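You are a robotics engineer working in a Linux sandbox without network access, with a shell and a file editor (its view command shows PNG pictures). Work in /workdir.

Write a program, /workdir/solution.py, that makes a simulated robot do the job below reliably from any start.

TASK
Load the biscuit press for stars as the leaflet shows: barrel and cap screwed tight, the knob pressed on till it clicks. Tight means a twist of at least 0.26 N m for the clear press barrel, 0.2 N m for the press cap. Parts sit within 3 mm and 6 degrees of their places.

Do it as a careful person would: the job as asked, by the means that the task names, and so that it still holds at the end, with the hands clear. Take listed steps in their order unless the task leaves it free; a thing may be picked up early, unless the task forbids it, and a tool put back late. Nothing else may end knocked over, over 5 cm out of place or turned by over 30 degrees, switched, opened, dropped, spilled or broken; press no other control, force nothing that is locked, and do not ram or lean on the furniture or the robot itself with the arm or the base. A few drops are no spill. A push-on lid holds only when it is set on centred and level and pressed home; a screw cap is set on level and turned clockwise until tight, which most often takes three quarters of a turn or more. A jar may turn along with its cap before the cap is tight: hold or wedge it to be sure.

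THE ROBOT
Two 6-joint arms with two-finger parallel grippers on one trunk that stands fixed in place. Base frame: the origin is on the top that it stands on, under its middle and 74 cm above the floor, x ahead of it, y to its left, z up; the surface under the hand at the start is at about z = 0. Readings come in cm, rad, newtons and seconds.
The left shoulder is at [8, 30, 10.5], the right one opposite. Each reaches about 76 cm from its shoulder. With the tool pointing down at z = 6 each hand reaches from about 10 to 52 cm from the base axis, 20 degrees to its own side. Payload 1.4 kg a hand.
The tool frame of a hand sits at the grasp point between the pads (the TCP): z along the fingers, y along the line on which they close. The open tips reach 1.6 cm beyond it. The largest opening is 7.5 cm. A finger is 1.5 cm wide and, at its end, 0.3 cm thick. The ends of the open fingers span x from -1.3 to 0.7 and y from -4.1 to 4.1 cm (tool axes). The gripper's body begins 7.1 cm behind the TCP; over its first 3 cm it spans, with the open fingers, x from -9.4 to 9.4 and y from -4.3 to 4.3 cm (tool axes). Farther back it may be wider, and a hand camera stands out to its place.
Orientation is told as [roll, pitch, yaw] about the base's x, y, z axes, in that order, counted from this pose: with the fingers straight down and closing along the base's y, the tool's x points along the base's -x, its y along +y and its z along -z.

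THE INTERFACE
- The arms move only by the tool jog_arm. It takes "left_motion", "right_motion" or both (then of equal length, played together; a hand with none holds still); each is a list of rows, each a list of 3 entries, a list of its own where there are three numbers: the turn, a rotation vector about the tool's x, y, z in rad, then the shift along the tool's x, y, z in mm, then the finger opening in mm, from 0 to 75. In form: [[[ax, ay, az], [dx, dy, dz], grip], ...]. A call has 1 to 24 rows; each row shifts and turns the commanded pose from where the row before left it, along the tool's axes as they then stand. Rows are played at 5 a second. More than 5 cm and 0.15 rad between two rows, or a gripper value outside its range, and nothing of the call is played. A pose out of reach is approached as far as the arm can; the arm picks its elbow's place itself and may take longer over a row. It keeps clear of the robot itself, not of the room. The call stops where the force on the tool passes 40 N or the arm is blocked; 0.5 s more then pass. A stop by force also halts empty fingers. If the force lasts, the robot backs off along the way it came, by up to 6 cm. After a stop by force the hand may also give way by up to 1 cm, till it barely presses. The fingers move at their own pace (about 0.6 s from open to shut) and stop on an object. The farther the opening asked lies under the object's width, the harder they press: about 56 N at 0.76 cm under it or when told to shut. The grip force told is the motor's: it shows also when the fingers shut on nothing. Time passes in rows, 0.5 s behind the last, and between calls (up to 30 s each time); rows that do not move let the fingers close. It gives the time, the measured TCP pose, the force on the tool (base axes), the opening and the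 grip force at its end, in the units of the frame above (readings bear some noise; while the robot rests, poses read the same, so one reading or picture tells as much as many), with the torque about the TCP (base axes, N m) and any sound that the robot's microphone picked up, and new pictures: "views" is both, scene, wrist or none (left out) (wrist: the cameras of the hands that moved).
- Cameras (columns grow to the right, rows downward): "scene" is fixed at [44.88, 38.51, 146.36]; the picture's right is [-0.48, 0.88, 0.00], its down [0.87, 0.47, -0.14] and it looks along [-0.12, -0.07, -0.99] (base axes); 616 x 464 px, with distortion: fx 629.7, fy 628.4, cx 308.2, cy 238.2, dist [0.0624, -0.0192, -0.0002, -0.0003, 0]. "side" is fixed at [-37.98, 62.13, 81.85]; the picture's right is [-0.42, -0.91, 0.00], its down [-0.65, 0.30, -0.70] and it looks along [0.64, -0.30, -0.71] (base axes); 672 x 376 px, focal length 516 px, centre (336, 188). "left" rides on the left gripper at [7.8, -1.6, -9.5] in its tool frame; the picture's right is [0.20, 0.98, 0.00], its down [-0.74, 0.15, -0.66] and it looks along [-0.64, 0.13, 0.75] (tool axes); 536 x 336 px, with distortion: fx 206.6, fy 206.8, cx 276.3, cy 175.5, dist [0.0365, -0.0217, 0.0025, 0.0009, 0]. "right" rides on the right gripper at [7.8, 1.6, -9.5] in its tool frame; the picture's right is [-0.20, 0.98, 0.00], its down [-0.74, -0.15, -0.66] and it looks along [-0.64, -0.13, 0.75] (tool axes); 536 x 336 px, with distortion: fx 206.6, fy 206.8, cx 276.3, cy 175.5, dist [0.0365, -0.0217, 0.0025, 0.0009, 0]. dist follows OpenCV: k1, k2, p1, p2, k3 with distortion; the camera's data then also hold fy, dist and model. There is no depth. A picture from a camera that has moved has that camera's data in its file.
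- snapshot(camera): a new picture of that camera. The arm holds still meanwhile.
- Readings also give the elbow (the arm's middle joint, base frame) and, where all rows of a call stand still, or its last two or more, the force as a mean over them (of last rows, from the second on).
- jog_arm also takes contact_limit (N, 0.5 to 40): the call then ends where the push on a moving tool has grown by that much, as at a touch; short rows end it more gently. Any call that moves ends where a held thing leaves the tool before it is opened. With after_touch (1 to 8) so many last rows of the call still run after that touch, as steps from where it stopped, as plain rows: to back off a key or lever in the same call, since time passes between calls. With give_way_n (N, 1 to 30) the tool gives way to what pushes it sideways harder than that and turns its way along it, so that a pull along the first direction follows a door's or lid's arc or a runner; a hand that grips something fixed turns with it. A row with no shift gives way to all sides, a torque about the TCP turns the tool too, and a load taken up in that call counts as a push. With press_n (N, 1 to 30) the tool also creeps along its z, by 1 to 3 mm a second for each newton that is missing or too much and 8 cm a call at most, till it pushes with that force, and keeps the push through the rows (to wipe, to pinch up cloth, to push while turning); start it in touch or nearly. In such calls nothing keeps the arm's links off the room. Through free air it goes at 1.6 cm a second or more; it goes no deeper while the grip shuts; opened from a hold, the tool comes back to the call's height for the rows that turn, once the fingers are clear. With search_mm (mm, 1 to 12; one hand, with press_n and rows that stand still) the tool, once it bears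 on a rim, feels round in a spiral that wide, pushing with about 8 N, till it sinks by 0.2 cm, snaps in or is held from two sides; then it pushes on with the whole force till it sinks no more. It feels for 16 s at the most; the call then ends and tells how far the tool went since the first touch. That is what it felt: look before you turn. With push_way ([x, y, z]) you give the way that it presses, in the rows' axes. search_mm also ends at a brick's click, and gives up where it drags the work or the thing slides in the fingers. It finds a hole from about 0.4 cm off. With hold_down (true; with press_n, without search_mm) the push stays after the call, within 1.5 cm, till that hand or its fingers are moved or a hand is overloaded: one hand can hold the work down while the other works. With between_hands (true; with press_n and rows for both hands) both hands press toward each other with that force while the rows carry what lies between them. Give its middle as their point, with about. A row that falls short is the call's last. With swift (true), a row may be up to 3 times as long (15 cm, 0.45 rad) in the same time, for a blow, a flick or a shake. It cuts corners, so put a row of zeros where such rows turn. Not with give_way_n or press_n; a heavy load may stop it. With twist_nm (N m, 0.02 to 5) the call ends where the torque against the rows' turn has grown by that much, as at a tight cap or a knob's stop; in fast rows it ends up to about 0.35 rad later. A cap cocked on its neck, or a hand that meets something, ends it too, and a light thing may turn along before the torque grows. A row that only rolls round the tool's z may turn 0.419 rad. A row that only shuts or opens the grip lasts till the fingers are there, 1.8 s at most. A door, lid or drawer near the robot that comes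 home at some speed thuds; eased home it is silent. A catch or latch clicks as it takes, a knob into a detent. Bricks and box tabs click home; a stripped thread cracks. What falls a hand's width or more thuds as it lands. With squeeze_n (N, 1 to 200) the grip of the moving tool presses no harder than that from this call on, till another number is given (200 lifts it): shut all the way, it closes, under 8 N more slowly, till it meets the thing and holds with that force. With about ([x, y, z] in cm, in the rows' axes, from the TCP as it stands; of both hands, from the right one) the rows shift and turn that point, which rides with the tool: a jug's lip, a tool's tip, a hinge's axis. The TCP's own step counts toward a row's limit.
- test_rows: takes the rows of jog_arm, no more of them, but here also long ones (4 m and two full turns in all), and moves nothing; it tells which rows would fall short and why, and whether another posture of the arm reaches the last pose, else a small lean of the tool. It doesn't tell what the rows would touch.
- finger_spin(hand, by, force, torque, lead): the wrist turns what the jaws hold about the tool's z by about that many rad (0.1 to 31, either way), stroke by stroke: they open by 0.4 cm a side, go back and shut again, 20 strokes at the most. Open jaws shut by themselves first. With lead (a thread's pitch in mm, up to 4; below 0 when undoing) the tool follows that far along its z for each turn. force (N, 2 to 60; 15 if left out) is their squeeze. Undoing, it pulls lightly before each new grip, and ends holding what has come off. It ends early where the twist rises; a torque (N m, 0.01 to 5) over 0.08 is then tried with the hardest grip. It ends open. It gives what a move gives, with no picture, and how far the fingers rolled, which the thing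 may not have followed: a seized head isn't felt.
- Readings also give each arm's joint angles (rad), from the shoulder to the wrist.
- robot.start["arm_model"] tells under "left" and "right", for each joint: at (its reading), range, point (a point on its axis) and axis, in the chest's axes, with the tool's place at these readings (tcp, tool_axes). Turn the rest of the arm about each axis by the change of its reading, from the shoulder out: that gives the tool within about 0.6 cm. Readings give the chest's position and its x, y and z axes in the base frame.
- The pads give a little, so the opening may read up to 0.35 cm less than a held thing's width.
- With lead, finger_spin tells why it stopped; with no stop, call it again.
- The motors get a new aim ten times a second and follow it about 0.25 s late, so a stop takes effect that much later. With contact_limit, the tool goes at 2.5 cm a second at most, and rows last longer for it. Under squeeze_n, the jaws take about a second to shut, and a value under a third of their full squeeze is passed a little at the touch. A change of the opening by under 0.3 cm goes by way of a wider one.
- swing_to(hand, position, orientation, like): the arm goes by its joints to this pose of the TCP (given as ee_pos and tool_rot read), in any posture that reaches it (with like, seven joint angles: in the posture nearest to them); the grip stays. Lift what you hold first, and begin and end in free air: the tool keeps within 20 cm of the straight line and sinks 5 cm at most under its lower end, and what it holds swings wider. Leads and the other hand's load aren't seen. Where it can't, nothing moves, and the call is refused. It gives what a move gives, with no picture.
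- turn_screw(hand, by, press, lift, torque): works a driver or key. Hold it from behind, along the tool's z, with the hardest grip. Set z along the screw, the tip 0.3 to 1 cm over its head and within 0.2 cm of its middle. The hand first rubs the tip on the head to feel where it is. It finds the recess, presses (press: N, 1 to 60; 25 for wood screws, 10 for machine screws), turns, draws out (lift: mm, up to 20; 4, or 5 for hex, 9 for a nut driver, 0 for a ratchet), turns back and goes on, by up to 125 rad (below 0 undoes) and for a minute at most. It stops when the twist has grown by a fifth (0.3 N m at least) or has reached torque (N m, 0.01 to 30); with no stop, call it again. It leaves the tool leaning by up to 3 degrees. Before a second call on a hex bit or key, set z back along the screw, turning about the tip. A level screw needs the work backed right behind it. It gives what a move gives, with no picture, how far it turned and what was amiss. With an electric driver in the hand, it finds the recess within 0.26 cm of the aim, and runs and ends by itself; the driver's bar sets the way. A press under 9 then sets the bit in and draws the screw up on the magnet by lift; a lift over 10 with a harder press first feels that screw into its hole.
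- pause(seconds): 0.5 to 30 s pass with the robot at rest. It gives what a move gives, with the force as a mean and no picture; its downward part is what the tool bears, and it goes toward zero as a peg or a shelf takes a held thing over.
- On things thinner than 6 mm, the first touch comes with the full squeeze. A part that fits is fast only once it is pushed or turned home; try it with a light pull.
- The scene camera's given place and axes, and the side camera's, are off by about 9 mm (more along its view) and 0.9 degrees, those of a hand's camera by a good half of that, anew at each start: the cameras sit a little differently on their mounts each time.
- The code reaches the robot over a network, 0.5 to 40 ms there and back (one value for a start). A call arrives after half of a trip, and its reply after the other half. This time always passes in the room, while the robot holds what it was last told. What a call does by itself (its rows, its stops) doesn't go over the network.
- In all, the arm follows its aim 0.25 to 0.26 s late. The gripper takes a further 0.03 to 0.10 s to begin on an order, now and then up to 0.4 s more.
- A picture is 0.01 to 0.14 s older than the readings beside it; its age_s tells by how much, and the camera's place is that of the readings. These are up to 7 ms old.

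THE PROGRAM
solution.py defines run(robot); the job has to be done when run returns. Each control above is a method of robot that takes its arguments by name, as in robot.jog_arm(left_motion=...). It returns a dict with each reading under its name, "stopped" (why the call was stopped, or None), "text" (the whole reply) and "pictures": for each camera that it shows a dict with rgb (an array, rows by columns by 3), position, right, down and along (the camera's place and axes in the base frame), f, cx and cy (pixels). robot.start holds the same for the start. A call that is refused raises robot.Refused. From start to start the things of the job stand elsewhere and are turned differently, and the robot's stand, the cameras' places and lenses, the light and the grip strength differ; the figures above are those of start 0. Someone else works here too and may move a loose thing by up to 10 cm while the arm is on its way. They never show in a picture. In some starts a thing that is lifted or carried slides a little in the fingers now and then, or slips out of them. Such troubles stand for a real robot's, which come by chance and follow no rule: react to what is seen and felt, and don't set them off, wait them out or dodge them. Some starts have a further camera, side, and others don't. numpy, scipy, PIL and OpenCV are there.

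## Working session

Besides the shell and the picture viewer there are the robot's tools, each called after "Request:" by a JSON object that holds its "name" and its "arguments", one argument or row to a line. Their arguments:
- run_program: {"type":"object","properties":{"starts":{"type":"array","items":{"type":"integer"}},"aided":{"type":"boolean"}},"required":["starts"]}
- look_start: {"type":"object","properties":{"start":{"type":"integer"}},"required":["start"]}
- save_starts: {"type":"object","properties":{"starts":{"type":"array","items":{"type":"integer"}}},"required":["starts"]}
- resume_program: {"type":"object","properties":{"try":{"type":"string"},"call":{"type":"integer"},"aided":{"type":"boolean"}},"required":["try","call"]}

Start 0 reads:
time_s: 0.0
left_ee_pos: [39.65, 29.57, 12.86]
left_tool_rot: [-0.007, 0.019, 0.0]
left_ft_force: [0.5, -0.5, -0.6]
left_wrist_torque: [0.0, 0.0, 0.0]
left_grip_width: 7.47
left_grasp_force: 0.1
left_joint angles: [0.009, 0.447, 0.0, 1.264, 1.45, 1.564, 0.009]
left_elbow: [19.42, 29.8, 33.89]
right_ee_pos: [39.56, -29.59, 12.25]
right_tool_rot: [0.004, 0.031, -0.002]
right_ft_force: [-0.1, -0.3, 0.0]
right_wrist_torque: [-0.01, -0.04, -0.01]
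right_grip_width: 7.52
right_grasp_force: 0.1
right_joint angles: [0.007, 0.454, 0.0, 1.283, 1.436, 1.566, 0.009]
right_elbow: [19.57, -29.88, 34.23]
chest position: [-0.0, 0.01, 10.52]
chest axes: [[1.0, 0.0, 0.0], [0.0, 1.0, 0.0], [0.0, 0.0, 1.0]]
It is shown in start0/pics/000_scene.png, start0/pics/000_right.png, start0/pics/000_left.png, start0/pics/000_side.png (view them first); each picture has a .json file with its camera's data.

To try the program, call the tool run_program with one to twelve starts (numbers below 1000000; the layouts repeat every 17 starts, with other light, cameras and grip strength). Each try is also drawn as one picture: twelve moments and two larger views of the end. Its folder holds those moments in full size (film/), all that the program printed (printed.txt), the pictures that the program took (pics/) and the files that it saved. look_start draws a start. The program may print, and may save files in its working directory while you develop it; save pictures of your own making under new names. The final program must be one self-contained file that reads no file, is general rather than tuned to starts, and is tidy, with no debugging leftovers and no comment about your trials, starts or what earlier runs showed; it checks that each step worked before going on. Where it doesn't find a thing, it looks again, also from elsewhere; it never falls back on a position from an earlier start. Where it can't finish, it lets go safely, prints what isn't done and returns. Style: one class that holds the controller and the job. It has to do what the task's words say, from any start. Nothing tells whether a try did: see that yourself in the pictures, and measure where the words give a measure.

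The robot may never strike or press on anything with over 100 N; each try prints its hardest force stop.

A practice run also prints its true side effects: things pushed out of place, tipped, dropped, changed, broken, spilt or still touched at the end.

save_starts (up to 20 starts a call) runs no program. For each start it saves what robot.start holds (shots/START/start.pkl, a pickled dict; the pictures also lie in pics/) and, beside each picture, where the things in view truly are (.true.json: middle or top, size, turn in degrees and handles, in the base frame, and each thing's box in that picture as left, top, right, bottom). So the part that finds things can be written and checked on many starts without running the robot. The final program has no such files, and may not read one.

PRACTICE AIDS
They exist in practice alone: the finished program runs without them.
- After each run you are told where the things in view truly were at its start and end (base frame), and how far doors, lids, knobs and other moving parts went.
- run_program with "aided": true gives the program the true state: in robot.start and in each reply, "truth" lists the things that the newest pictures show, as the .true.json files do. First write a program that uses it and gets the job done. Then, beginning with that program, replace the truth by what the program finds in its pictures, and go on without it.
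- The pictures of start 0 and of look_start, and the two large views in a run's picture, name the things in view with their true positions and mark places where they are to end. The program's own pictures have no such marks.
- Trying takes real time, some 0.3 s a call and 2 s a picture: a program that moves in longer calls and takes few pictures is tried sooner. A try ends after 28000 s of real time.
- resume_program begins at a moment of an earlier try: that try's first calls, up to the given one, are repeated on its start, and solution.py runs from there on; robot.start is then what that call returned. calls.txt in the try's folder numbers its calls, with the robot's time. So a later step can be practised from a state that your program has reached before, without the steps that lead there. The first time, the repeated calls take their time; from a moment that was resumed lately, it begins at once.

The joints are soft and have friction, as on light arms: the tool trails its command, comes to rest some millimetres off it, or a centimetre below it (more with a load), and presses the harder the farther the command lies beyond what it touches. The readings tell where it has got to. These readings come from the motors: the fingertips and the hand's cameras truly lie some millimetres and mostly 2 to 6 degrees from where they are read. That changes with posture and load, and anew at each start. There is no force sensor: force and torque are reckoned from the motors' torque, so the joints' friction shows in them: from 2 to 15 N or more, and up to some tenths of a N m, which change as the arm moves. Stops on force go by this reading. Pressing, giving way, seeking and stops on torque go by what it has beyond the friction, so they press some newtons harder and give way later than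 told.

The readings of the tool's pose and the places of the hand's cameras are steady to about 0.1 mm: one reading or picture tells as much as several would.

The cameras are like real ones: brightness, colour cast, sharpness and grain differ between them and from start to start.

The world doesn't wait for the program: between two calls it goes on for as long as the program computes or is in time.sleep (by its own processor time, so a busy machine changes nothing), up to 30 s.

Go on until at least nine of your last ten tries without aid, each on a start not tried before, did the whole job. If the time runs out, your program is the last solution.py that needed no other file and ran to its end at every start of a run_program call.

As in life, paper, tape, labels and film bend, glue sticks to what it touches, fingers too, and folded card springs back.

```bash
cd /workdir; ls -laR . | head -50; cat start0/pics/*.json; nproc; free -g; python3 -V; pip list 2>/dev/null
```

```text
.:
total 16
drwxr-xr-x  4 agent agent 4096 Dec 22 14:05 .
drwxr-xr-x 22 root  root  4096 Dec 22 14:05 ..
drwxr-xr-x  2 agent agent 4096 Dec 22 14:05 pics
drwxr-xr-x  3 agent agent 4096 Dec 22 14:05 start0

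./pics:
total 8
drwxr-xr-x 2 agent agent 4096 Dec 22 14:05 .
drwxr-xr-x 4 agent agent 4096 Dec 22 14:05 ..

./start0:
total 12
drwxr-xr-x 3 agent agent 4096 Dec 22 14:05 .
drwxr-xr-x 4 agent agent 4096 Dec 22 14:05 ..
drwxr-xr-x 2 agent agent 4096 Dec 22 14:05 pics

./start0/pics:
total 1192
drwxr-xr-x 2 agent agent   4096 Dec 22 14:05 .
drwxr-xr-x 3 agent agent   4096 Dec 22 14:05 ..
-rw-r--r-- 1 agent agent    274 Jan  1  1970 000_left.json
-rw-r--r-- 1 agent agent 233473 Jan  1  1970 000_left.png
-rw-r--r-- 1 agent agent    273 Jan  1  1970 000_right.json
-rw-r--r-- 1 agent agent 185584 Jan  1  1970 000_right.png
-rw-r--r-- 1 agent agent    274 Jan  1  1970 000_scene.json
-rw-r--r-- 1 agent agent 386188 Jan  1  1970 000_scene.png
-rw-r--r-- 1 agent agent    197 Jan  1  1970 000_side.json
-rw-r--r-- 1 agent agent 378617 Jan  1  1970 000_side.png
{"position": [32.16, 28.06, 22.59], "right": [-0.2047, 0.9788, -0.0021], "down": [0.7507, 0.1584, 0.6414], "along": [0.6281, 0.1297, -0.7672], "f": 206.6, "cx": 276.3, "cy": 175.5, "fy": 206.8, "dist": [0.0365, -0.0217, 0.0025, 0.0009, 0], "model": "radial", "age_s": 0.038}{"position": [32.07, -28.1, 21.97], "right": [0.2033, 0.9792, -0.0019], "down": [0.7585, -0.1562, 0.6326], "along": [0.6191, -0.13, -0.7744], "f": 206.6, "cx": 276.3, "cy": 175.5, "fy": 206.8, "dist": [0.0365, -0.0217, 0.0025, 0.0009, 0], "model": "radial", "age_s": 0.038}{"position": [44.88, 38.51, 146.36], "right": [-0.4789, 0.8779, 0.0], "down": [0.8689, 0.474, -0.1424], "along": [-0.125, -0.0682, -0.9898], "f": 629.7, "cx": 308.2, "cy": 238.2, "fy": 628.4, "dist": [0.0624, -0.0192, -0.0002, -0.0003, 0], "model": "radial", "age_s": 0.098}{"position": [-37.98, 62.13, 81.85], "right": [-0.4217, -0.9067, 0.0], "down": [-0.6468, 0.3008, -0.7009], "along": [0.6355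, -0.2955, -0.7133], "f": 516.5, "cx": 336.0, "cy": 188.0, "age_s": 0.119}2
               total        used        free      shared  buff/cache   available
Mem:               3           0           3           0           0           3
Swap:              0           0           0
Python 3.13.15
```

View /workdir/start0/pics/000_scene.png

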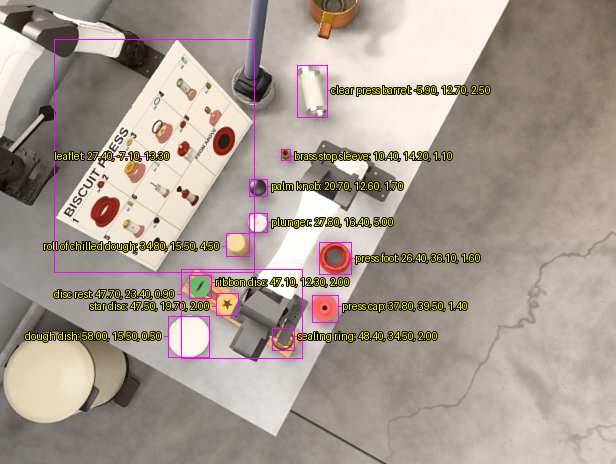

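View /workdir/start0/pics/000_right.png

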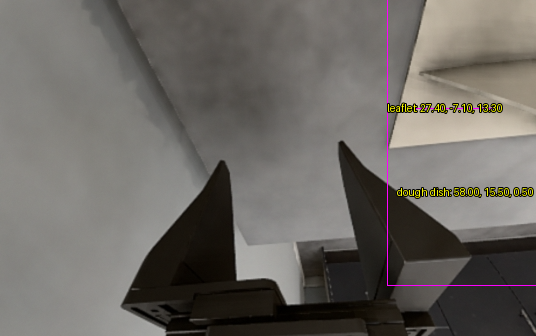

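View /workdir/start0/pics/000_left.png

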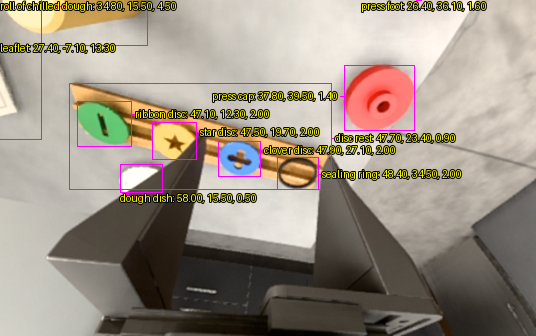

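View /workdir/start0/pics/000_side.png

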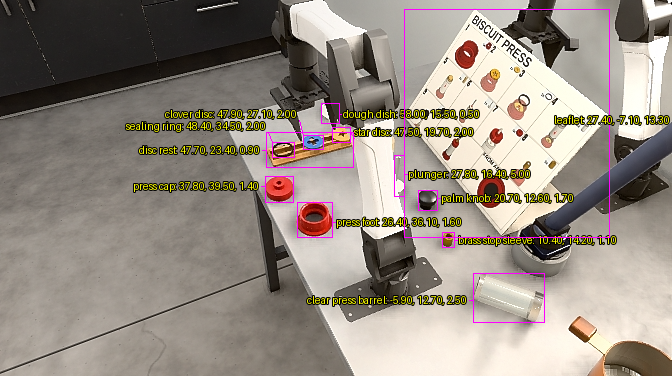

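Request:
{"name": "save_starts", "arguments": {
  "starts": [0,1,2,3,4,5,6,7,8,9,10,11,12,13,14,15,16]
}}

```text
shots/0: start.pkl, pics/000_scene.true.json, pics/000_right.true.json, pics/000_left.true.json, pics/000_side.true.json
shots/1: start.pkl, pics/000_scene.true.json, pics/000_right.true.json, pics/000_left.true.json, pics/000_side.true.json
shots/2: start.pkl, pics/000_scene.true.json, pics/000_right.true.json, pics/000_left.true.json, pics/000_side.true.json
shots/3: start.pkl, pics/000_scene.true.json, pics/000_right.true.json, pics/000_left.true.json, pics/000_side.true.json
shots/4: start.pkl, pics/000_scene.true.json, pics/000_right.true.json, pics/000_left.true.json, pics/000_side.true.json
shots/5: start.pkl, pics/000_scene.true.json, pics/000_right.true.json, pics/000_left.true.json, pics/000_side.true.json
shots/6: start.pkl, pics/000_scene.true.json, pics/000_right.true.json, pics/000_left.true.json, pics/000_side.true.json
shots/7: start.pkl, pics/000_scene.true.json, pics/000_right.true.json, pics/000_left.true.json, pics/000_side.true.json
shots/8: start.pkl, pics/000_scene.true.json, pics/000_right.true.json, pics/000_left.true.json, pics/000_side.true.json
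shots/9: start.pkl, pics/000_scene.true.json, pics/000_right.true.json, pics/000_left.true.json, pics/000_side.true.json
shots/10: start.pkl, pics/000_scene.true.json, pics/000_right.true.json, pics/000_left.true.json, pics/000_side.true.json
shots/11: start.pkl, pics/000_scene.true.json, pics/000_right.true.json, pics/000_left.true.json, pics/000_side.true.json
shots/12: start.pkl, pics/000_scene.true.json, pics/000_right.true.json, pics/000_left.true.json, pics/000_side.true.json
shots/13: start.pkl, pics/000_scene.true.json, pics/000_right.true.json, pics/000_left.true.json, pics/000_side.true.json
shots/14: start.pkl, pics/000_scene.true.json, pics/000_right.true.json, pics/000_left.true.json, pics/000_side.true.json
shots/15: start.pkl, pics/000_scene.true.json, pics/000_right.true.json, pics/000_left.true.json, pics/000_side.true.json
shots/16: start.pkl, pics/000_scene.true.json, pics/000_right.true.json, pics/000_left.true.json, pics/000_side.true.json
```

```bash
cd /workdir; ls shots/0 shots/0/pics; cat shots/0/pics/000_scene.true.json; echo; python3 -c "
import pickle
s=pickle.load(open('shots/0/start.pkl','rb'))
for k,v in s.items():
    if k=='pictures':
        for c,p in v.items(): print(c,{a:(b.shape if a=='rgb' else b) for a,b in p.items()})
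    else: print(k,repr(v))
"; python3 -c "
import numpy, scipy, cv2, PIL; print(numpy.__version__, scipy.__version__, cv2.__version__, PIL.__version__)
import pkgutil; print([m.name for m in pkgutil.iter_modules() if 'site-packages' in str(m.module_finder)])"
```

```text
shots/0:
pics
start.pkl

shots/0/pics:
000_left.json
000_left.png
000_left.true.json
000_right.json
000_right.png
000_right.true.json
000_scene.json
000_scene.png
000_scene.true.json
000_side.json
000_side.png
000_side.true.json
{"time_s": 0.0, "things": [{"name": "press foot", "centre": [26.4, 36.1, 1.6], "size": [7.4, 7.4, 3.2], "yaw": 14.0, "tilt": 0, "foot_top_z": [0.0, 3.2], "box": [319, 242, 351, 274]}, {"name": "star disc", "centre": [47.5, 19.7, 2.0], "size": [4.9, 4.9, 0.4], "yaw": 177.0, "tilt": 0, "foot_top_z": [1.8, 2.2], "box": [216, 293, 238, 315]}, {"name": "sealing ring", "centre": [48.4, 34.5, 2.0], "size": [5.0, 5.0, 0.4], "yaw": 177.0, "tilt": 0, "foot_top_z": [1.8, 2.2], "box": [272, 328, 294, 350]}, {"name": "roll of chilled dough", "centre": [34.8, 15.5, 4.5], "size": [4.1, 4.1, 9.0], "yaw": -32.0, "tilt": 0, "foot_top_z": [0.0, 9.0], "box": [226, 233, 249, 256]}, {"name": "plunger", "centre": [27.8, 16.4, 5.0], "size": [4.2, 4.2, 9.9], "yaw": 177.0, "tilt": 0, "foot_top_z": [0.0, 9.9], "box": [249, 213, 267, 232]}, {"name": "brass stop sleeve", "centre": [10.4, 14.2, 1.1], "size": [2.0, 2.0, 2.2], "yaw": -22.0, "tilt": 0, "foot_top_z": [0.0, 2.2], "box": [281, 149, 290, 160]}, {"name": "clear press barrel", "centre": [-5.9, 12.7, 2.5], "size": [5.2, 5.2, 11.0], "yaw": 130.0, "tilt": 90, "foot_top_z": [-0.6, 5.6], "box": [297, 65, 327, 117]}, {"name": "press cap", "centre": [37.8, 39.5, 1.4], "size": [6.0, 6.0, 2.8], "yaw": 106.0, "tilt": 0, "foot_top_z": [0.0, 2.8], "box": [312, 295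, 338, 322]}, {"name": "palm knob", "centre": [20.7, 12.6, 1.7], "size": [4.0, 4.0, 3.4], "yaw": 85.0, "tilt": 0, "foot_top_z": [0.0, 3.4], "box": [249, 179, 267, 196]}, {"name": "clover disc", "centre": [47.9, 27.1, 2.0], "size": [4.9, 4.9, 0.4], "yaw": 177.0, "tilt": 0, "foot_top_z": [1.8, 2.2]}, {"name": "disc rest", "centre": [47.7, 23.4, 0.9], "size": [29.0, 6.0, 1.8], "yaw": 87.0, "tilt": 0, "foot_top_z": [0.0, 1.8], "box": [181, 269, 302, 358]}, {"name": "ribbon disc", "centre": [47.1, 12.3, 2.0], "size": [4.9, 4.9, 0.4], "yaw": 177.0, "tilt": 0, "foot_top_z": [1.8, 2.2], "box": [189, 275, 211, 298]}, {"name": "dough dish", "centre": [58.0, 15.5, 0.5], "size": [9.2, 9.2, 0.9], "yaw": -180.0, "tilt": 0, "foot_top_z": [0.0, 0.9], "box": [168, 316, 209, 357]}, {"name": "leaflet", "centre": [27.4, -7.1, 13.3], "size": [42.0, 19.3, 26.5], "yaw": 177.0, "tilt": 0, "foot_top_z": [0.0, 26.5], "box": [54, 39, 254, 272]}]}
stopped None
text 'time_s: 0.0\nleft_ee_pos: [39.65, 29.57, 12.86]\nleft_tool_rot: [-0.007, 0.019, 0.0]\nleft_ft_force: [0.5, -0.5, -0.6]\nleft_wrist_torque: [0.0, 0.0, 0.0]\nleft_grip_width: 7.47\nleft_grasp_force: 0.1\nleft_joint angles: [0.009, 0.447, 0.0, 1.264, 1.45, 1.564, 0.009]\nleft_elbow: [19.42, 29.8, 33.89]\nright_ee_pos: [39.56, -29.59, 12.25]\nright_tool_rot: [0.004, 0.031, -0.002]\nright_ft_force: [-0.1, -0.3, 0.0]\nright_wrist_torque: [-0.01, -0.04, -0.01]\nright_grip_width: 7.52\nright_grasp_force: 0.1\nright_joint angles: [0.007, 0.454, 0.0, 1.283, 1.436, 1.566, 0.009]\nright_elbow: [19.57, -29.88, 34.23]\nchest position: [-0.0, 0.01, 10.52]\nchest axes: [[1.0, 0.0, 0.0], [0.0, 1.0, 0.0], [0.0, 0.0, 1.0]]'
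time_s 0.0
left_ee_pos [39.65, 29.57, 12.86]
left_tool_rot [-0.007, 0.019, 0.0]
left_ft_force [0.5, -0.5, -0.6]
left_wrist_torque [0.0, 0.0, 0.0]
left_grip_width 7.47
left_grasp_force 0.1
left_joint angles [0.009, 0.447, 0.0, 1.264, 1.45, 1.564, 0.009]
left_elbow [19.42, 29.8, 33.89]
right_ee_pos [39.56, -29.59, 12.25]
right_tool_rot [0.004, 0.031, -0.002]
right_ft_force [-0.1, -0.3, 0.0]
right_wrist_torque [-0.01, -0.04, -0.01]
right_grip_width 7.52
right_grasp_force 0.1
right_joint angles [0.007, 0.454, 0.0, 1.283, 1.436, 1.566, 0.009]
right_elbow [19.57, -29.88, 34.23]
chest position [-0.0, 0.01, 10.52]
chest axes [[1.0, 0.0, 0.0], [0.0, 1.0, 0.0], [0.0, 0.0, 1.0]]
scene {'position': array([ 44.88,  38.51, 146.36]), 'right': array([-0.4789,  0.8779,  0.    ]), 'down': array([ 0.8689,  0.474 , -0.1424]), 'along': array([-0.125 , -0.0682, -0.9898]), 'f': 629.7, 'cx': 308.2, 'cy': 238.2, 'fy': 628.4, 'dist': array([ 0.0624, -0.0192, -0.0002, -0.0003,  0.    ]), 'model': 'radial', 'age_s': 0.098, 'rgb': (464, 616, 3)}
right {'position': array([ 32.07, -28.1 ,  21.97]), 'right': array([ 0.2033,  0.9792, -0.0019]), 'down': array([ 0.7585, -0.1562,  0.6326]), 'along': array([ 0.6191, -0.13  , -0.7744]), 'f': 206.6, 'cx': 276.3, 'cy': 175.5, 'fy': 206.8, 'dist': array([ 0.0365, -0.0217,  0.0025,  0.0009,  0.    ]), 'model': 'radial', 'age_s': 0.038, 'rgb': (336, 536, 3)}
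left {'position': array([32.16, 28.06, 22.59]), 'right': array([-0.2047,  0.9788, -0.0021]), 'down': array([0.7507, 0.1584, 0.6414]), 'along': array([ 0.6281,  0.1297, -0.7672]), 'f': 206.6, 'cx': 276.3, 'cy': 175.5, 'fy': 206.8, 'dist': array([ 0.0365, -0.0217,  0.0025,  0.0009,  0.    ]), 'model': 'radial', 'age_s': 0.038, 'rgb': (336, 536, 3)}
side {'position': array([-37.98,  62.13,  81.85]), 'right': array([-0.4217, -0.9067,  0.    ]), 'down': array([-0.6468,  0.3008, -0.7009]), 'along': array([ 0.6355, -0.2955, -0.7133]), 'f': 516.5, 'cx': 336.0, 'cy': 188.0, 'age_s': 0.119, 'rgb': (376, 672, 3)}
arm_model {'left': {'at': [0.00803, 0.44733, 0.0, 1.26344, 1.44967, 1.56399, 0.00838], 'range': [[-2.58309, 3.01942], [-1.53589, 2.05949], [0.0, 0.0], [0.03491, 3.05433], [-1.53589, 1.53589], [0.03491, 3.10669], [-2.05949, 2.05949]], 'point': [[6.0, 30.0, -4.09], [8.0, 29.98, 0.0], [8.0, 29.98, 0.0], [19.42, 29.89, 23.81], [44.52, 29.69, 26.33], [48.33, 29.66, 18.85], [44.31, 29.67, 15.4]], 'axis': [[0.0, 0.0, -1.0], [0.008, 1.0, 0.0], [0.0, 0.0, 0.0], [0.008, 1.0, 0.0], [0.008, 1.0, 0.0], [0.9998, -0.008, -0.019], [0.019, 0.0067, 0.9998]], 'slides': [False, False, False, False, False, False, False], 'tcp': [39.66, 29.58, 2.38], 'tool_axes': [[-0.9998, -0.0004, 0.019], [-0.0005, 1.0, -0.0067], [-0.019, -0.0067, -0.9998]]}, 'right': {'at': [0.00768, 0.45291, 0.0, 1.28334, 1.43623, 1.56626, 0.00942], 'range': [[-2.58309, 3.01942], [-1.53589, 2.05949], [0.0, 0.0], [0.03491, 3.05433], [-1.53589, 1.53589], [0.03491, 3.10669], [-2.05949, 2.05949]], 'point': [[6.0, -30.0, -4.09], [8.0, -29.98, 0.0], [8.0, -29.98, 0.0], [19.55, -29.89, 23.74], [44.71, -29.7, 25.62], [48.42, -29.67, 18.1], [44.37, -29.69, 14.7]], 'axis': [[0.0, 0.0, 1.0], [-0.0077, 1.0, 0.0], [0.0, 0.0, 0.0], [-0.0077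, 1.0, 0.0], [-0.0077, 1.0, 0.0], [-0.9995, -0.0077, 0.0309], [-0.0309, 0.0043, -0.9995]], 'slides': [False, False, False, False, False, False, False], 'tcp': [39.56, -29.62, 1.74], 'tool_axes': [[-0.9995, 0.0017, 0.0309], [0.0018, 1.0, 0.0043], [-0.0309, 0.0043, -0.9995]]}}
2.3.5 1.16.1 4.12.0 12.3.0
['OpenGL', 'PIL', 'absl', 'etils', 'fsspec', 'glfw', 'importlib_resources', 'mujoco', 'numpy', 'scipy', 'typing_extensions', 'zipp']
```

```bash
cd /workdir; mkdir -p tools out; cat > tools/mont.py <<'E'
import sys, cv2, numpy as np
def mont(ims, cols, out, labels=None):
    h=max(i.shape[0] for i in ims); w=max(i.shape[1] for i in ims)
    rows=(len(ims)+cols-1)//cols
    M=np.zeros((rows*h,cols*w,3),np.uint8)
    for k,i in enumerate(ims):
        r,c=divmod(k,cols); M[r*h:r*h+i.shape[0],c*w:c*w+i.shape[1]]=i
        if labels: cv2.putText(M,str(labels[k]),(c*w+4,r*h+16),cv2.FONT_HERSHEY_SIMPLEX,0.5,(255,0,255),1,cv2.LINE_AA)
    cv2.imwrite(out,M)
if __name__=='__main__':
    out=sys.argv[1]; cols=int(sys.argv[2]); sc=float(sys.argv[3])
    ims=[cv2.resize(cv2.imread(f),None,fx=sc,fy=sc,interpolation=cv2.INTER_CUBIC if sc>1 else cv2.INTER_AREA) for f in sys.argv[4:]]
    mont(ims,cols,out,[f[-28:] for f in sys.argv[4:]])
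E
python3 tools/mont.py out/m1.png 3 1 shots/{0,1,2,3,4,5,6,7,8}/pics/000_scene.png
python3 tools/mont.py out/m2.png 3 1 shots/{9,10,11,12,13,14,15,16}/pics/000_scene.png
python3 -c "
import cv2
i=cv2.imread('shots/0/pics/000_side.png')[0:250,390:620]
cv2.imwrite('out/l.png',cv2.resize(i,None,fx=5,fy=5,interpolation=cv2.INTER_CUBIC))"
```

```text
(no output)
```

View /workdir/out/m1.png

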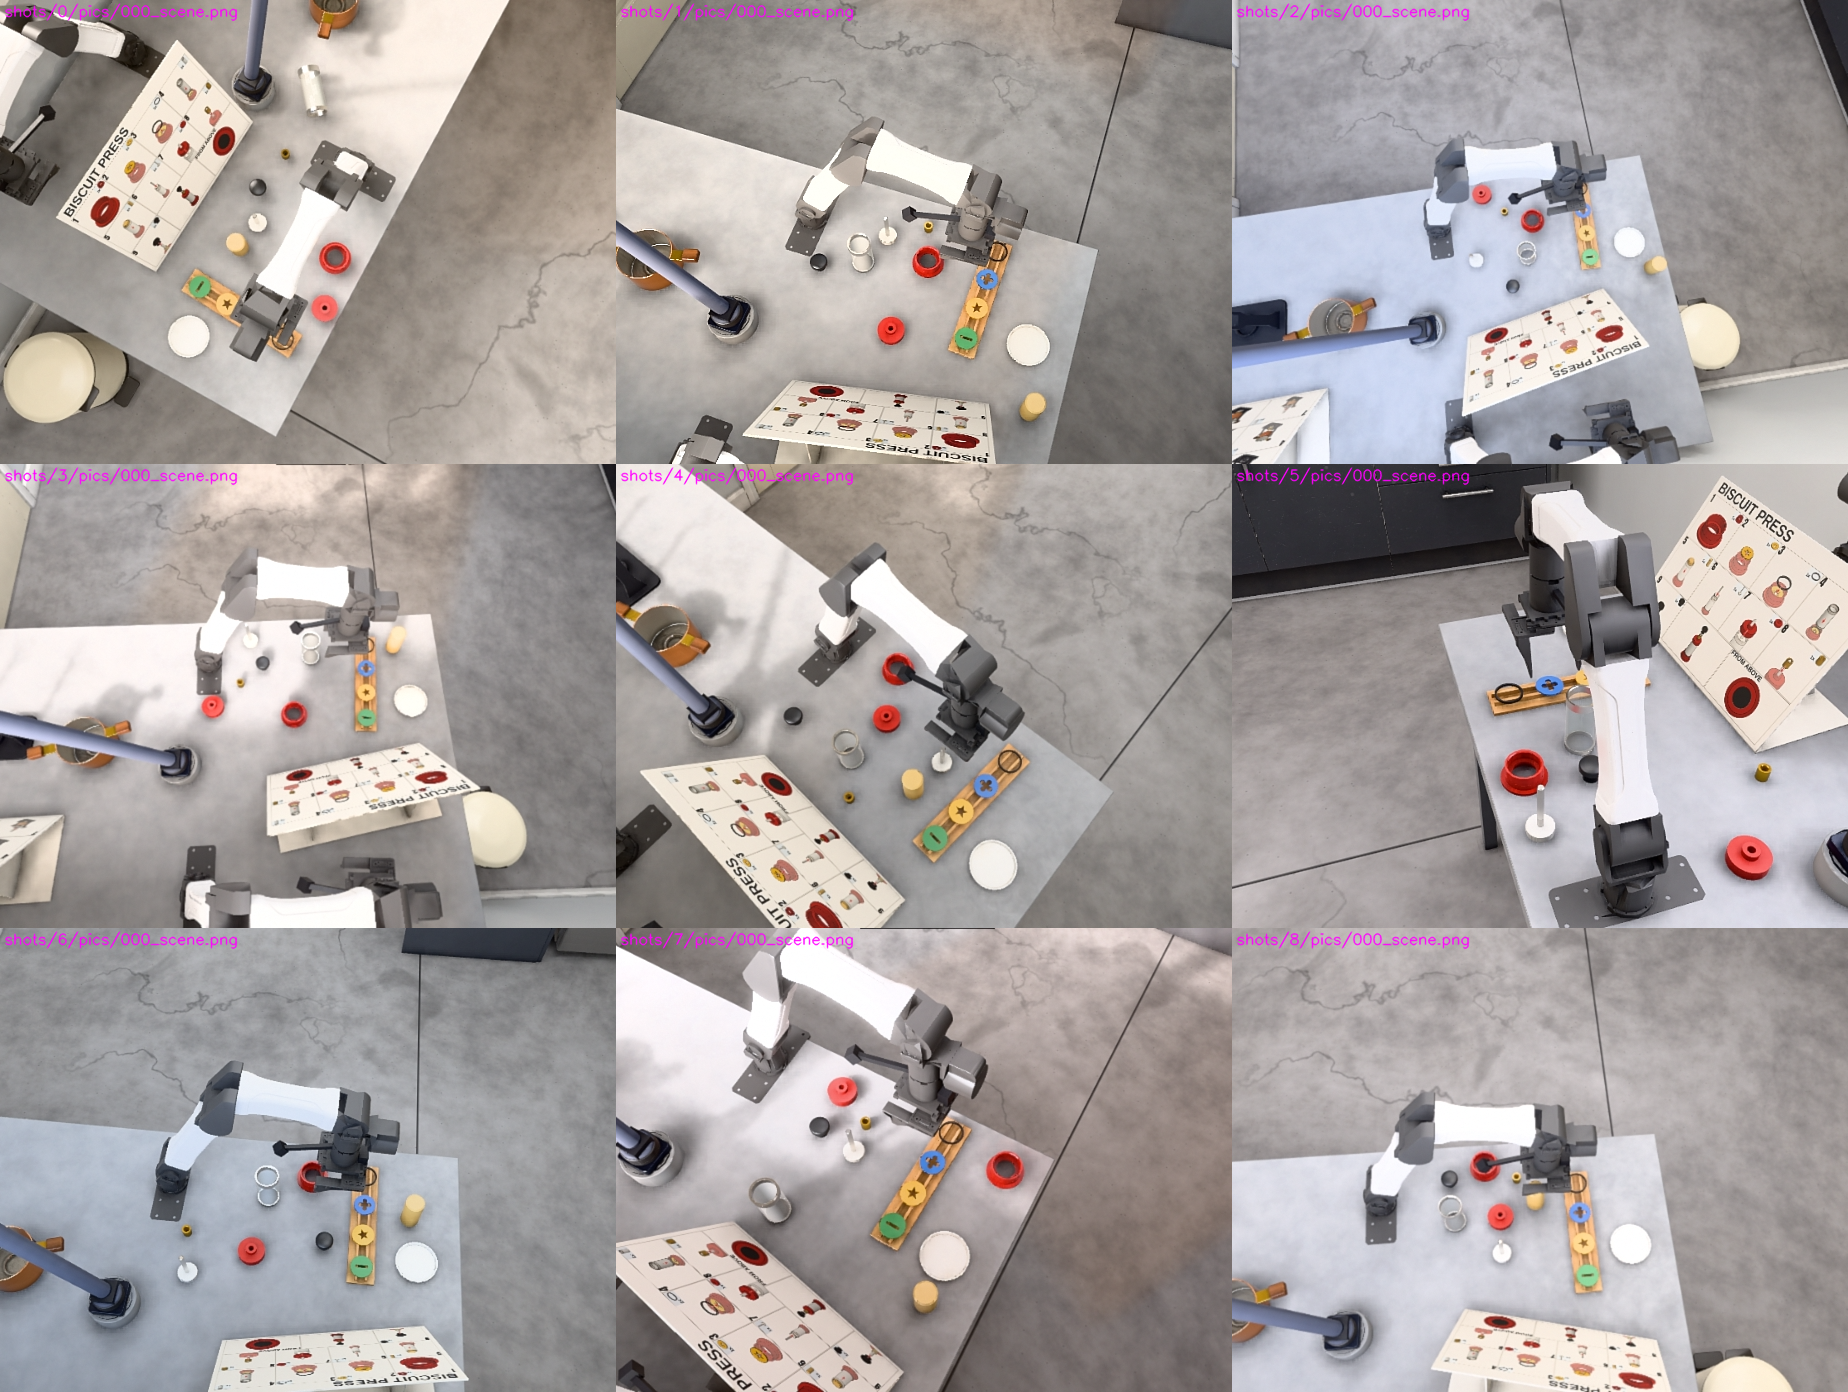

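View /workdir/out/m2.png

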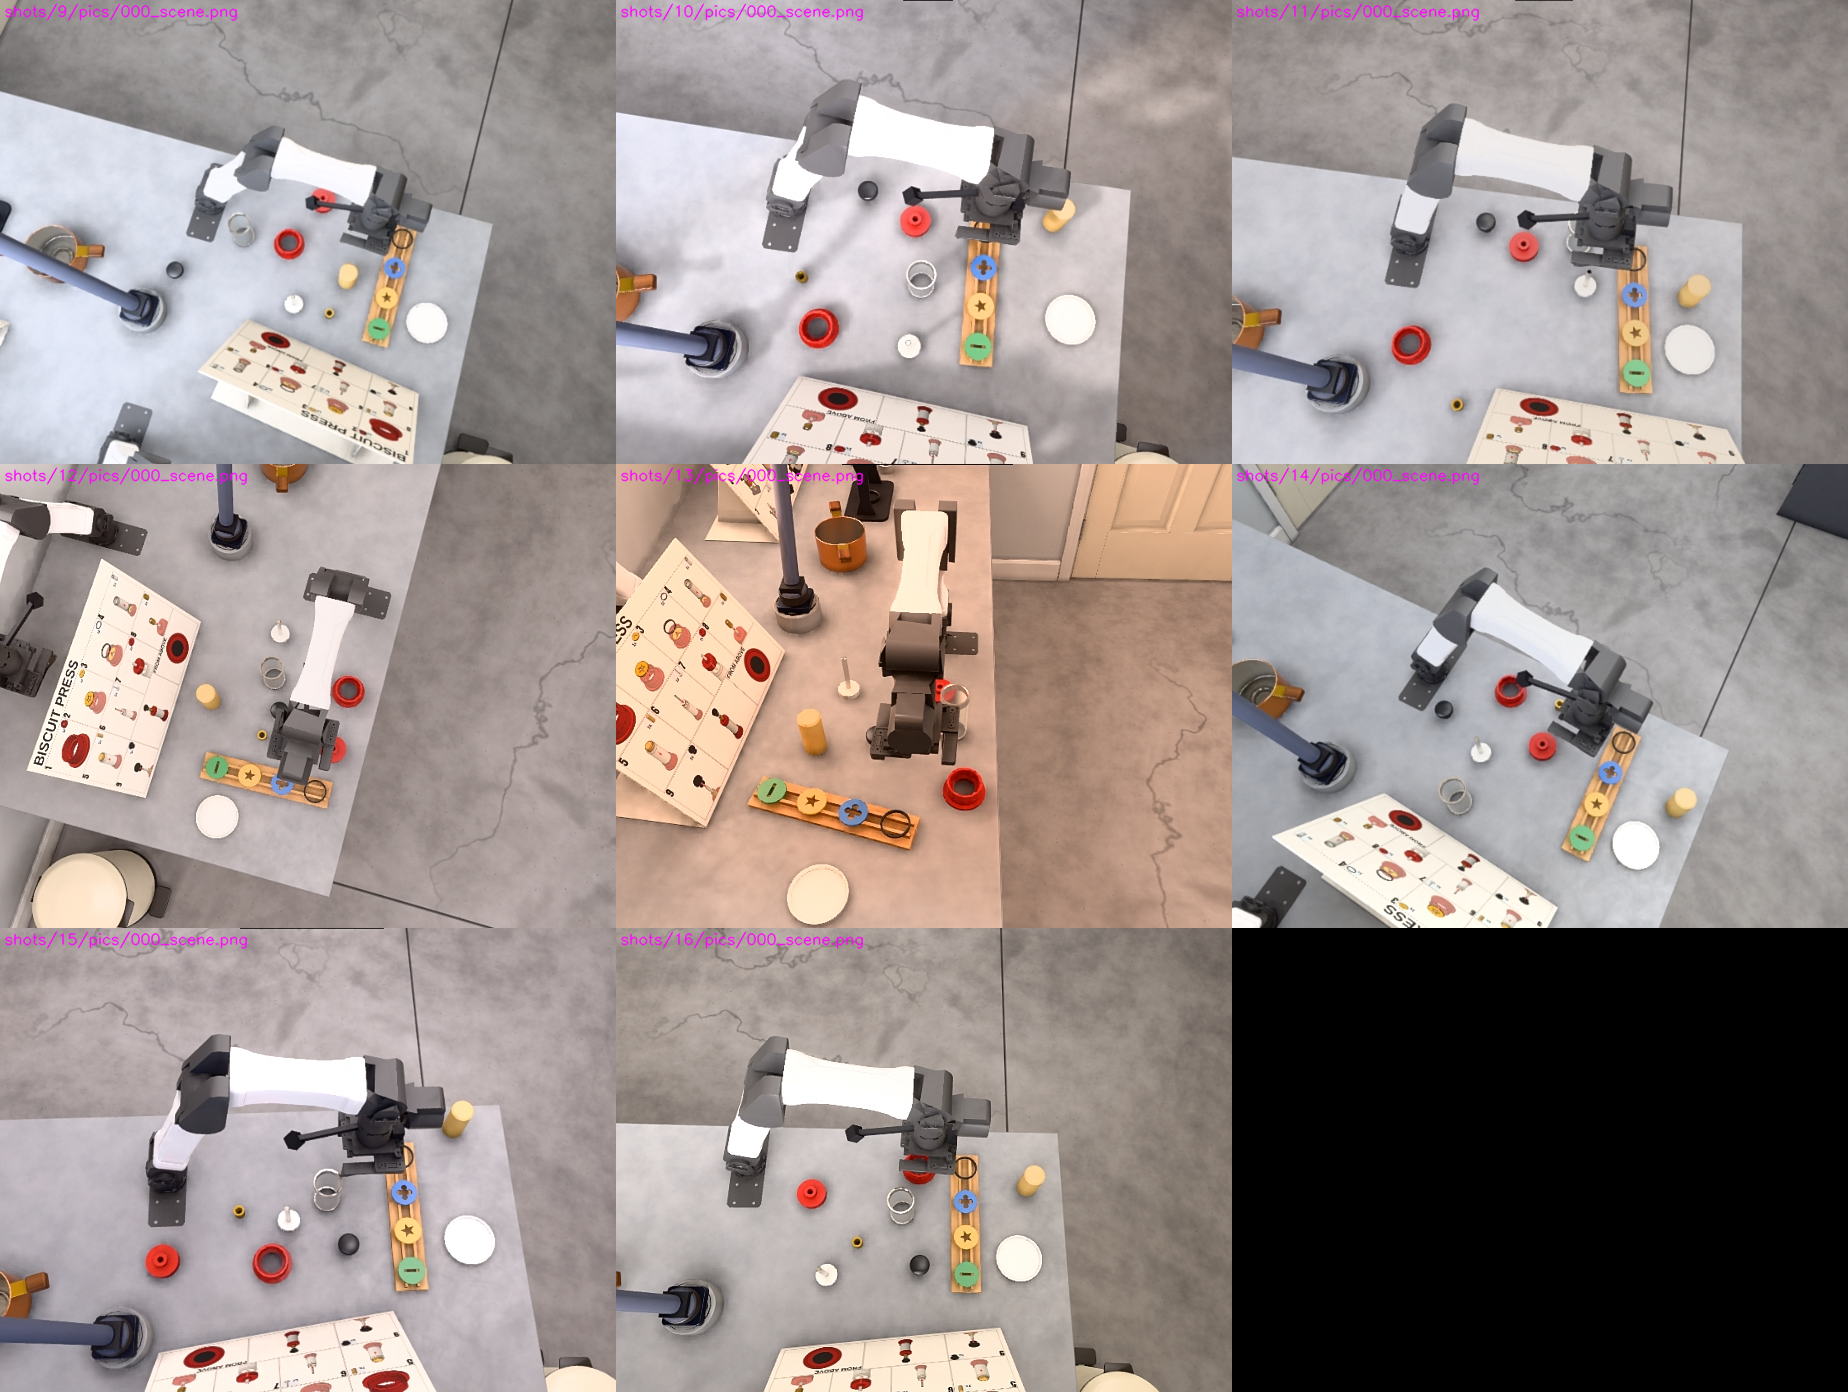

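View /workdir/out/l.png

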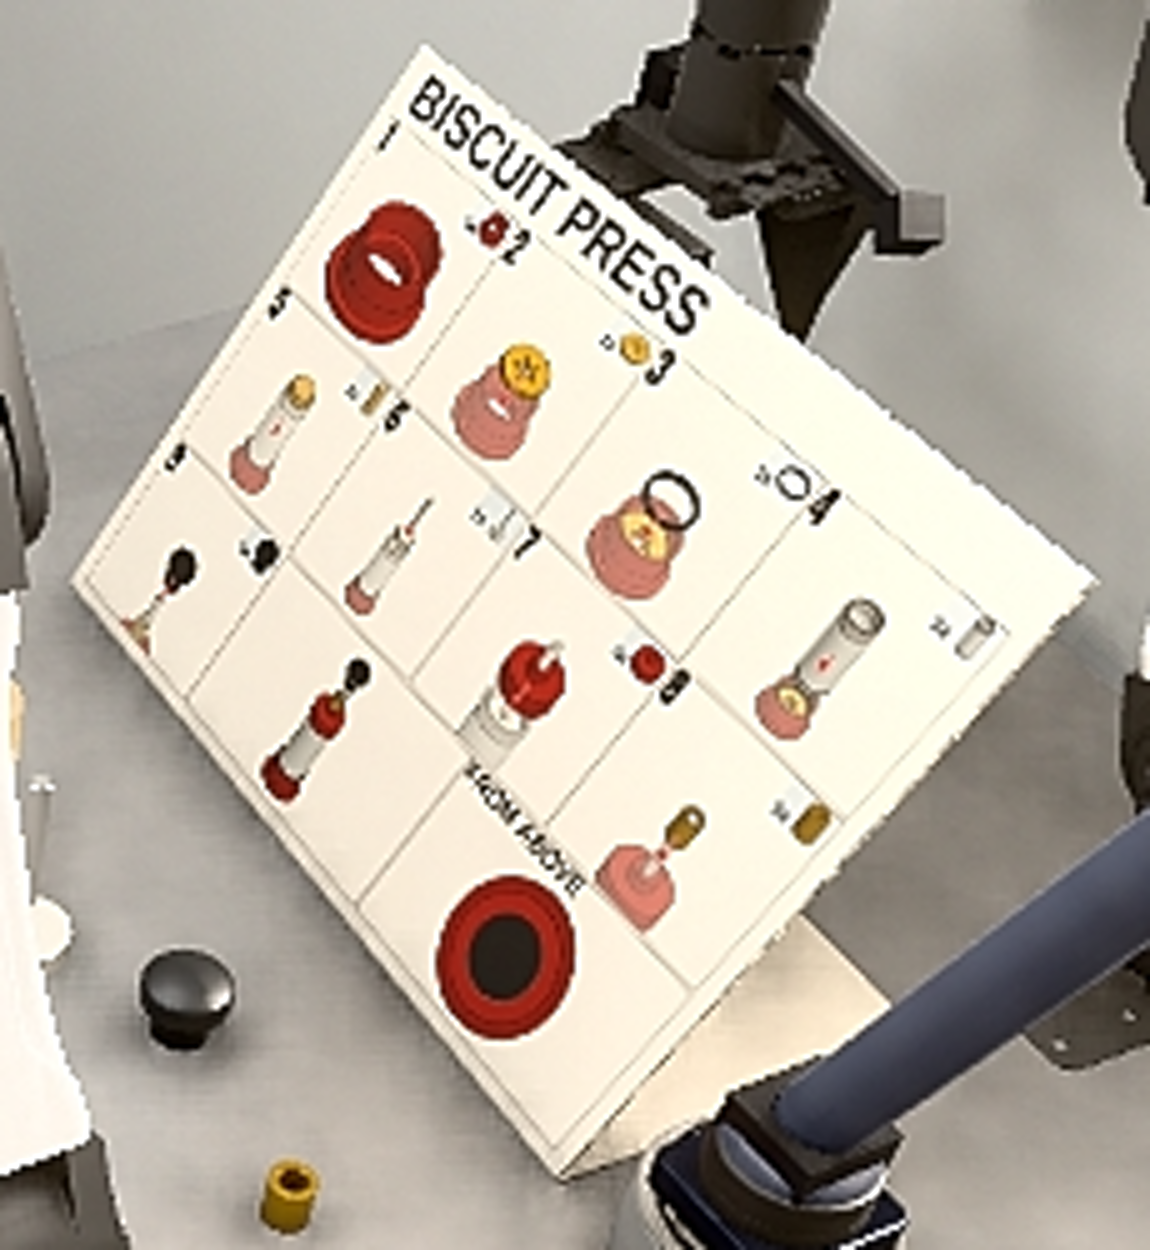

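```bash
cd /workdir; python3 -c "
import json,glob,pickle
names=['press foot','clear press barrel','roll of chilled dough','plunger','press cap','brass stop sleeve','palm knob','disc rest','star disc','sealing ring','dough dish','leaflet']
for s in range(17):
    T={}
    for f in glob.glob(f'shots/{s}/pics/*.true.json'):
        for t in json.load(open(f))['things']: T[t['name']]=t
    st=pickle.load(open(f'shots/{s}/start.pkl','rb'))
    print(s,list(st['pictures']),st['left_ee_pos'],st['pictures']['scene']['position'], st['pictures']['scene']['f'],st['pictures']['left']['f'], st['chest position'])
    print('   ',' | '.join(f\"{n.split()[-1] if n!='star disc' else 'star'} {T[n]['centre'][0]:.0f},{T[n]['centre'][1]:.0f}\"+(f\" T{T[n]['tilt']} y{T[n]['yaw']}\" if T[n]['tilt'] else '')+(f\" y{T[n]['yaw']}\" if n in('disc rest','leaflet') else '') if n in T else n+' ?' for n in names), [n for n in T if n not in names and 'disc' not in n])
    print('     ', [T[n]['size'] for n in names[:7] if n in T])
"
```

```text
0 ['scene', 'right', 'left', 'side'] [39.65, 29.57, 12.86] [ 44.88  38.51 146.36] 629.7 206.6 [-0.0, 0.01, 10.52]
    foot 26,36 | barrel -6,13 T90 y130.0 | dough 35,16 | plunger 28,16 | cap 38,40 | sleeve 10,14 | knob 21,13 | rest 48,23 y87.0 | star 48,20 | ring 48,34 | dish 58,16 | leaflet 27,-7 y177.0 []
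      [[7.4, 7.4, 3.2], [5.2, 5.2, 11.0], [4.1, 4.1, 9.0], [4.2, 4.2, 9.9], [6.0, 6.0, 2.8], [2.0, 2.0, 2.2], [4.0, 4.0, 3.4]]
1 ['scene', 'right', 'left', 'side'] [39.74, 29.56, 11.17] [ 53.95 -28.56 134.33] 629.7 206.6 [0.0, 0.01, 10.51]
    foot 36,27 | barrel 22,22 | dough 67,2 | plunger 25,31 | cap 34,9 | sleeve 33,36 | knob 12,19 | rest 50,23 y88.0 | star 50,20 | ring 50,34 | dish 63,16 | leaflet 40,-13 y-168.0 []
      [[7.4, 7.4, 3.2], [5.2, 5.2, 11.0], [4.1, 4.1, 9.0], [4.2, 4.2, 9.9], [6.0, 6.0, 2.8], [2.0, 2.0, 2.2], [4.0, 4.0, 3.4]]
2 ['scene', 'right', 'left', 'side'] [39.62, 29.57, 11.6] [ 33.55  -1.62 106.01] 351.3 206.6 [0.02, 0.01, 10.49]
    foot 35,27 | barrel 32,16 | dough 68,7 | plunger 16,18 | cap 21,38 | sleeve 27,31 | knob 26,8 | rest 51,24 y87.0 | star 50,20 | ring 51,35 | dish 63,16 | leaflet 33,-10 y-170.0 []
      [[7.4, 7.4, 3.2], [5.2, 5.2, 11.0], [4.1, 4.1, 9.0], [4.2, 4.2, 9.9], [6.0, 6.0, 2.8], [2.0, 2.0, 2.2], [4.0, 4.0, 3.4]]
3 ['scene', 'right', 'left', 'side'] [39.74, 29.62, 11.35] [ 32.65 -18.33 105.73] 383.1 206.6 [-0.01, -0.0, 10.5]
    foot 30,13 | barrel 36,30 | dough 60,33 | plunger 18,36 | cap 8,16 | sleeve 15,23 | knob 22,28 | rest 51,22 y85.0 | star 51,18 | ring 52,33 | dish 63,16 | leaflet 45,-10 y-170.0 []
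      [[7.4, 7.4, 3.2], [5.2, 5.2, 11.0], [4.1, 4.1, 9.0], [4.2, 4.2, 9.9], [6.0, 6.0, 2.8], [2.0, 2.0, 2.2], [4.0, 4.0, 3.4]]
4 ['scene', 'right', 'left', 'side'] [39.92, 29.62, 12.42] [ 61.19  -0.2  105.67] 519.5 206.6 [0.01, -0.01, 10.51]
    foot 20,35 | barrel 27,13 | dough 42,16 | plunger 42,25 | cap 27,24 | sleeve 33,7 | knob 11,12 | rest 52,23 y86.0 | star 52,19 | ring 53,34 | dish 63,16 | leaflet 33,-9 y177.0 []
      [[7.4, 7.4, 3.2], [5.2, 5.2, 11.0], [4.1, 4.1, 9.0], [4.2, 4.2, 9.9], [6.0, 6.0, 2.8], [2.0, 2.0, 2.2], [4.0, 4.0, 3.4]]
5 ['scene', 'right', 'left', 'side'] [39.72, 29.61, 12.57] [-31.67  53.86  75.92] 629.7 206.6 [0.0, 0.0, 10.49]
    foot 29,38 | barrel 33,27 | dough 36,20 | plunger 19,38 | cap 6,12 | sleeve 19,2 | knob 26,28 | rest 46,24 y89.0 | star 46,21 | ring 46,36 | dish 63,16 | leaflet 45,-7 y-175.0 []
      [[7.4, 7.4, 3.2], [5.2, 5.2, 11.0], [4.1, 4.1, 9.0], [4.2, 4.2, 9.9], [6.0, 6.0, 2.8], [2.0, 2.0, 2.2], [4.0, 4.0, 3.4]]
6 ['scene', 'right', 'left', 'side'] [39.85, 29.55, 12.07] [ 40.91 -34.89 133.  ] 629.7 206.6 [0.0, 0.0, 10.5]
    foot 38,34 | barrel 29,28 | dough 61,26 | plunger 14,8 | cap 27,14 | sleeve 12,18 | knob 42,18 | rest 51,24 y90.0 | star 51,20 | ring 51,35 | dish 63,16 | leaflet 46,-11 y-170.0 []
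      [[7.4, 7.4, 3.2], [5.2, 5.2, 11.0], [4.1, 4.1, 9.0], [4.2, 4.2, 9.9], [6.0, 6.0, 2.8], [2.0, 2.0, 2.2], [4.0, 4.0, 3.4]]
7 ['scene', 'right', 'left', 'side'] [39.51, 29.61, 11.99] [ 66.76 -13.18 104.44] 565.9 206.6 [-0.01, 0.0, 10.51]
    foot 60,31 | barrel 26,3 | dough 59,2 | plunger 32,20 | cap 23,31 | sleeve 31,27 | knob 24,21 | rest 47,22 y89.0 | star 47,18 | ring 48,33 | dish 58,10 | leaflet 39,-16 y169.0 []
      [[7.4, 7.4, 3.2], [5.2, 5.2, 11.0], [4.1, 4.1, 9.0], [4.2, 4.2, 9.9], [6.0, 6.0, 2.8], [2.0, 2.0, 2.2], [4.0, 4.0, 3.4]]
8 ['scene', 'right', 'left', 'side'] [39.69, 29.57, 11.48] [ 38.84 -23.13 138.59] 629.7 206.6 [0.01, -0.01, 10.49]
    foot 31,37 | barrel 23,24 | dough 42,28 | plunger 34,16 | cap 34,24 | sleeve 38,34 | knob 22,34 | rest 52,20 y91.0 | star 52,16 | ring 52,31 | dish 63,16 | leaflet 43,-11 y167.0 []
      [[7.4, 7.4, 3.2], [5.2, 5.2, 11.0], [4.1, 4.1, 9.0], [4.2, 4.2, 9.9], [6.0, 6.0, 2.8], [2.0, 2.0, 2.2], [4.0, 4.0, 3.4]]
9 ['scene', 'right', 'left', 'side'] [39.9, 29.59, 12.83] [ 45.07 -13.7  144.69] 629.7 206.6 [-0.0, 0.0, 10.51]
    foot 27,25 | barrel 16,24 | dough 43,20 | plunger 33,11 | cap 32,38 | sleeve 41,11 | knob 4,11 | rest 53,22 y90.0 | star 53,18 | ring 53,33 | dish 63,16 | leaflet 43,-7 y173.0 []
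      [[7.4, 7.4, 3.2], [5.2, 5.2, 11.0], [4.1, 4.1, 9.0], [4.2, 4.2, 9.9], [6.0, 6.0, 2.8], [2.0, 2.0, 2.2], [4.0, 4.0, 3.4]]
10 ['scene', 'right', 'left', 'side'] [39.66, 29.57, 11.56] [ 37.66  -0.92 105.36] 548.5 206.6 [-0.01, 0.01, 10.49]
    foot 17,6 | barrel 34,18 | dough 58,34 | plunger 34,6 | cap 31,30 | sleeve 12,15 | knob 21,34 | rest 46,19 y93.0 | star 46,15 | ring 45,30 | dish 63,16 | leaflet 36,-13 y177.0 []
      [[7.4, 7.4, 3.2], [5.2, 5.2, 11.0], [4.1, 4.1, 9.0], [4.2, 4.2, 9.9], [6.0, 6.0, 2.8], [2.0, 2.0, 2.2], [4.0, 4.0, 3.4]]
11 ['scene', 'right', 'left', 'side'] [39.83, 29.54, 12.07] [ 37.86  -6.96 105.42] 550.8 206.6 [0.01, 0.01, 10.51]
    foot 11,9 | barrel 40,34 | dough 62,26 | plunger 42,25 | cap 29,31 | sleeve 22,-1 | knob 21,35 | rest 52,20 y96.0 | star 52,17 | ring 51,32 | dish 63,16 | leaflet 49,-7 y179.0 []
      [[7.4, 7.4, 3.2], [5.2, 5.2, 11.0], [4.1, 4.1, 9.0], [4.2, 4.2, 9.9], [6.0, 6.0, 2.8], [2.0, 2.0, 2.2], [4.0, 4.0, 3.4]]
12 ['scene', 'right', 'left', 'side'] [39.52, 29.56, 11.52] [ 59.54  36.08 141.54] 629.7 206.6 [0.0, 0.0, 10.49]
    foot 28,36 | barrel 30,19 | dough 39,7 | plunger 19,18 | cap 42,36 | sleeve 43,20 | knob 37,22 | rest 52,24 y92.0 | star 53,20 | ring 52,35 | dish 63,16 | leaflet 42,-11 y-180.0 []
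      [[7.4, 7.4, 3.2], [5.2, 5.2, 11.0], [4.1, 4.1, 9.0], [4.2, 4.2, 9.9], [6.0, 6.0, 2.8], [2.0, 2.0, 2.2], [4.0, 4.0, 3.4]]
13 ['scene', 'right', 'left', 'side'] [39.69, 29.62, 11.51] [96.36 33.99 86.29] 577.6 206.6 [0.01, 0.0, 10.51]
    foot 44,37 | barrel 30,35 | dough 35,10 | plunger 21,14 | cap 22,32 | sleeve 30,29 | knob 34,21 | rest 49,16 y76.0 | star 48,12 | ring 51,26 | dish 63,16 | leaflet 31,-12 y174.0 []
      [[7.4, 7.4, 3.2], [5.2, 5.2, 11.0], [4.1, 4.1, 9.0], [4.2, 4.2, 9.9], [6.0, 6.0, 2.8], [2.0, 2.0, 2.2], [4.0, 4.0, 3.4]]
14 ['scene', 'right', 'left', 'side'] [39.7, 29.58, 11.52] [ 52.99  -6.77 106.92] 520.8 206.6 [-0.01, -0.0, 10.52]
    foot 24,33 | barrel 28,6 | dough 67,26 | plunger 26,18 | cap 37,25 | sleeve 36,35 | knob 14,22 | rest 53,22 y92.0 | star 53,19 | ring 52,34 | dish 63,16 | leaflet 33,-10 y176.0 []
      [[7.4, 7.4, 3.2], [5.2, 5.2, 11.0], [4.1, 4.1, 9.0], [4.2, 4.2, 9.9], [6.0, 6.0, 2.8], [2.0, 2.0, 2.2], [4.0, 4.0, 3.4]]
15 ['scene', 'right', 'left', 'side'] [39.63, 29.68, 11.53] [ 32.94  -6.47 106.01] 570.1 206.6 [-0.0, -0.0, 10.5]
    foot 26,12 | barrel 37,24 | dough 63,38 | plunger 29,20 | cap 6,13 | sleeve 20,22 | knob 40,15 | rest 52,21 y90.0 | star 52,17 | ring 52,32 | dish 63,16 | leaflet 28,-9 y-172.0 []
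      [[7.4, 7.4, 3.2], [5.2, 5.2, 11.0], [4.1, 4.1, 9.0], [4.2, 4.2, 9.9], [6.0, 6.0, 2.8], [2.0, 2.0, 2.2], [4.0, 4.0, 3.4]]
16 ['scene', 'right', 'left', 'side'] [39.66, 29.59, 11.64] [ 42.71  -4.21 104.69] 507.1 206.6 [0.0, 0.0, 10.5]
    foot 42,30 | barrel 39,20 | dough 65,26 | plunger 24,6 | cap 20,23 | sleeve 30,13 | knob 43,8 | rest 52,18 y90.0 | star 52,14 | ring 52,29 | dish 63,10 | leaflet 39,-15 y-174.0 []
      [[7.4, 7.4, 3.2], [5.2, 5.2, 11.0], [4.1, 4.1, 9.0], [4.2, 4.2, 9.9], [6.0, 6.0, 2.8], [2.0, 2.0, 2.2], [4.0, 4.0, 3.4]]
```

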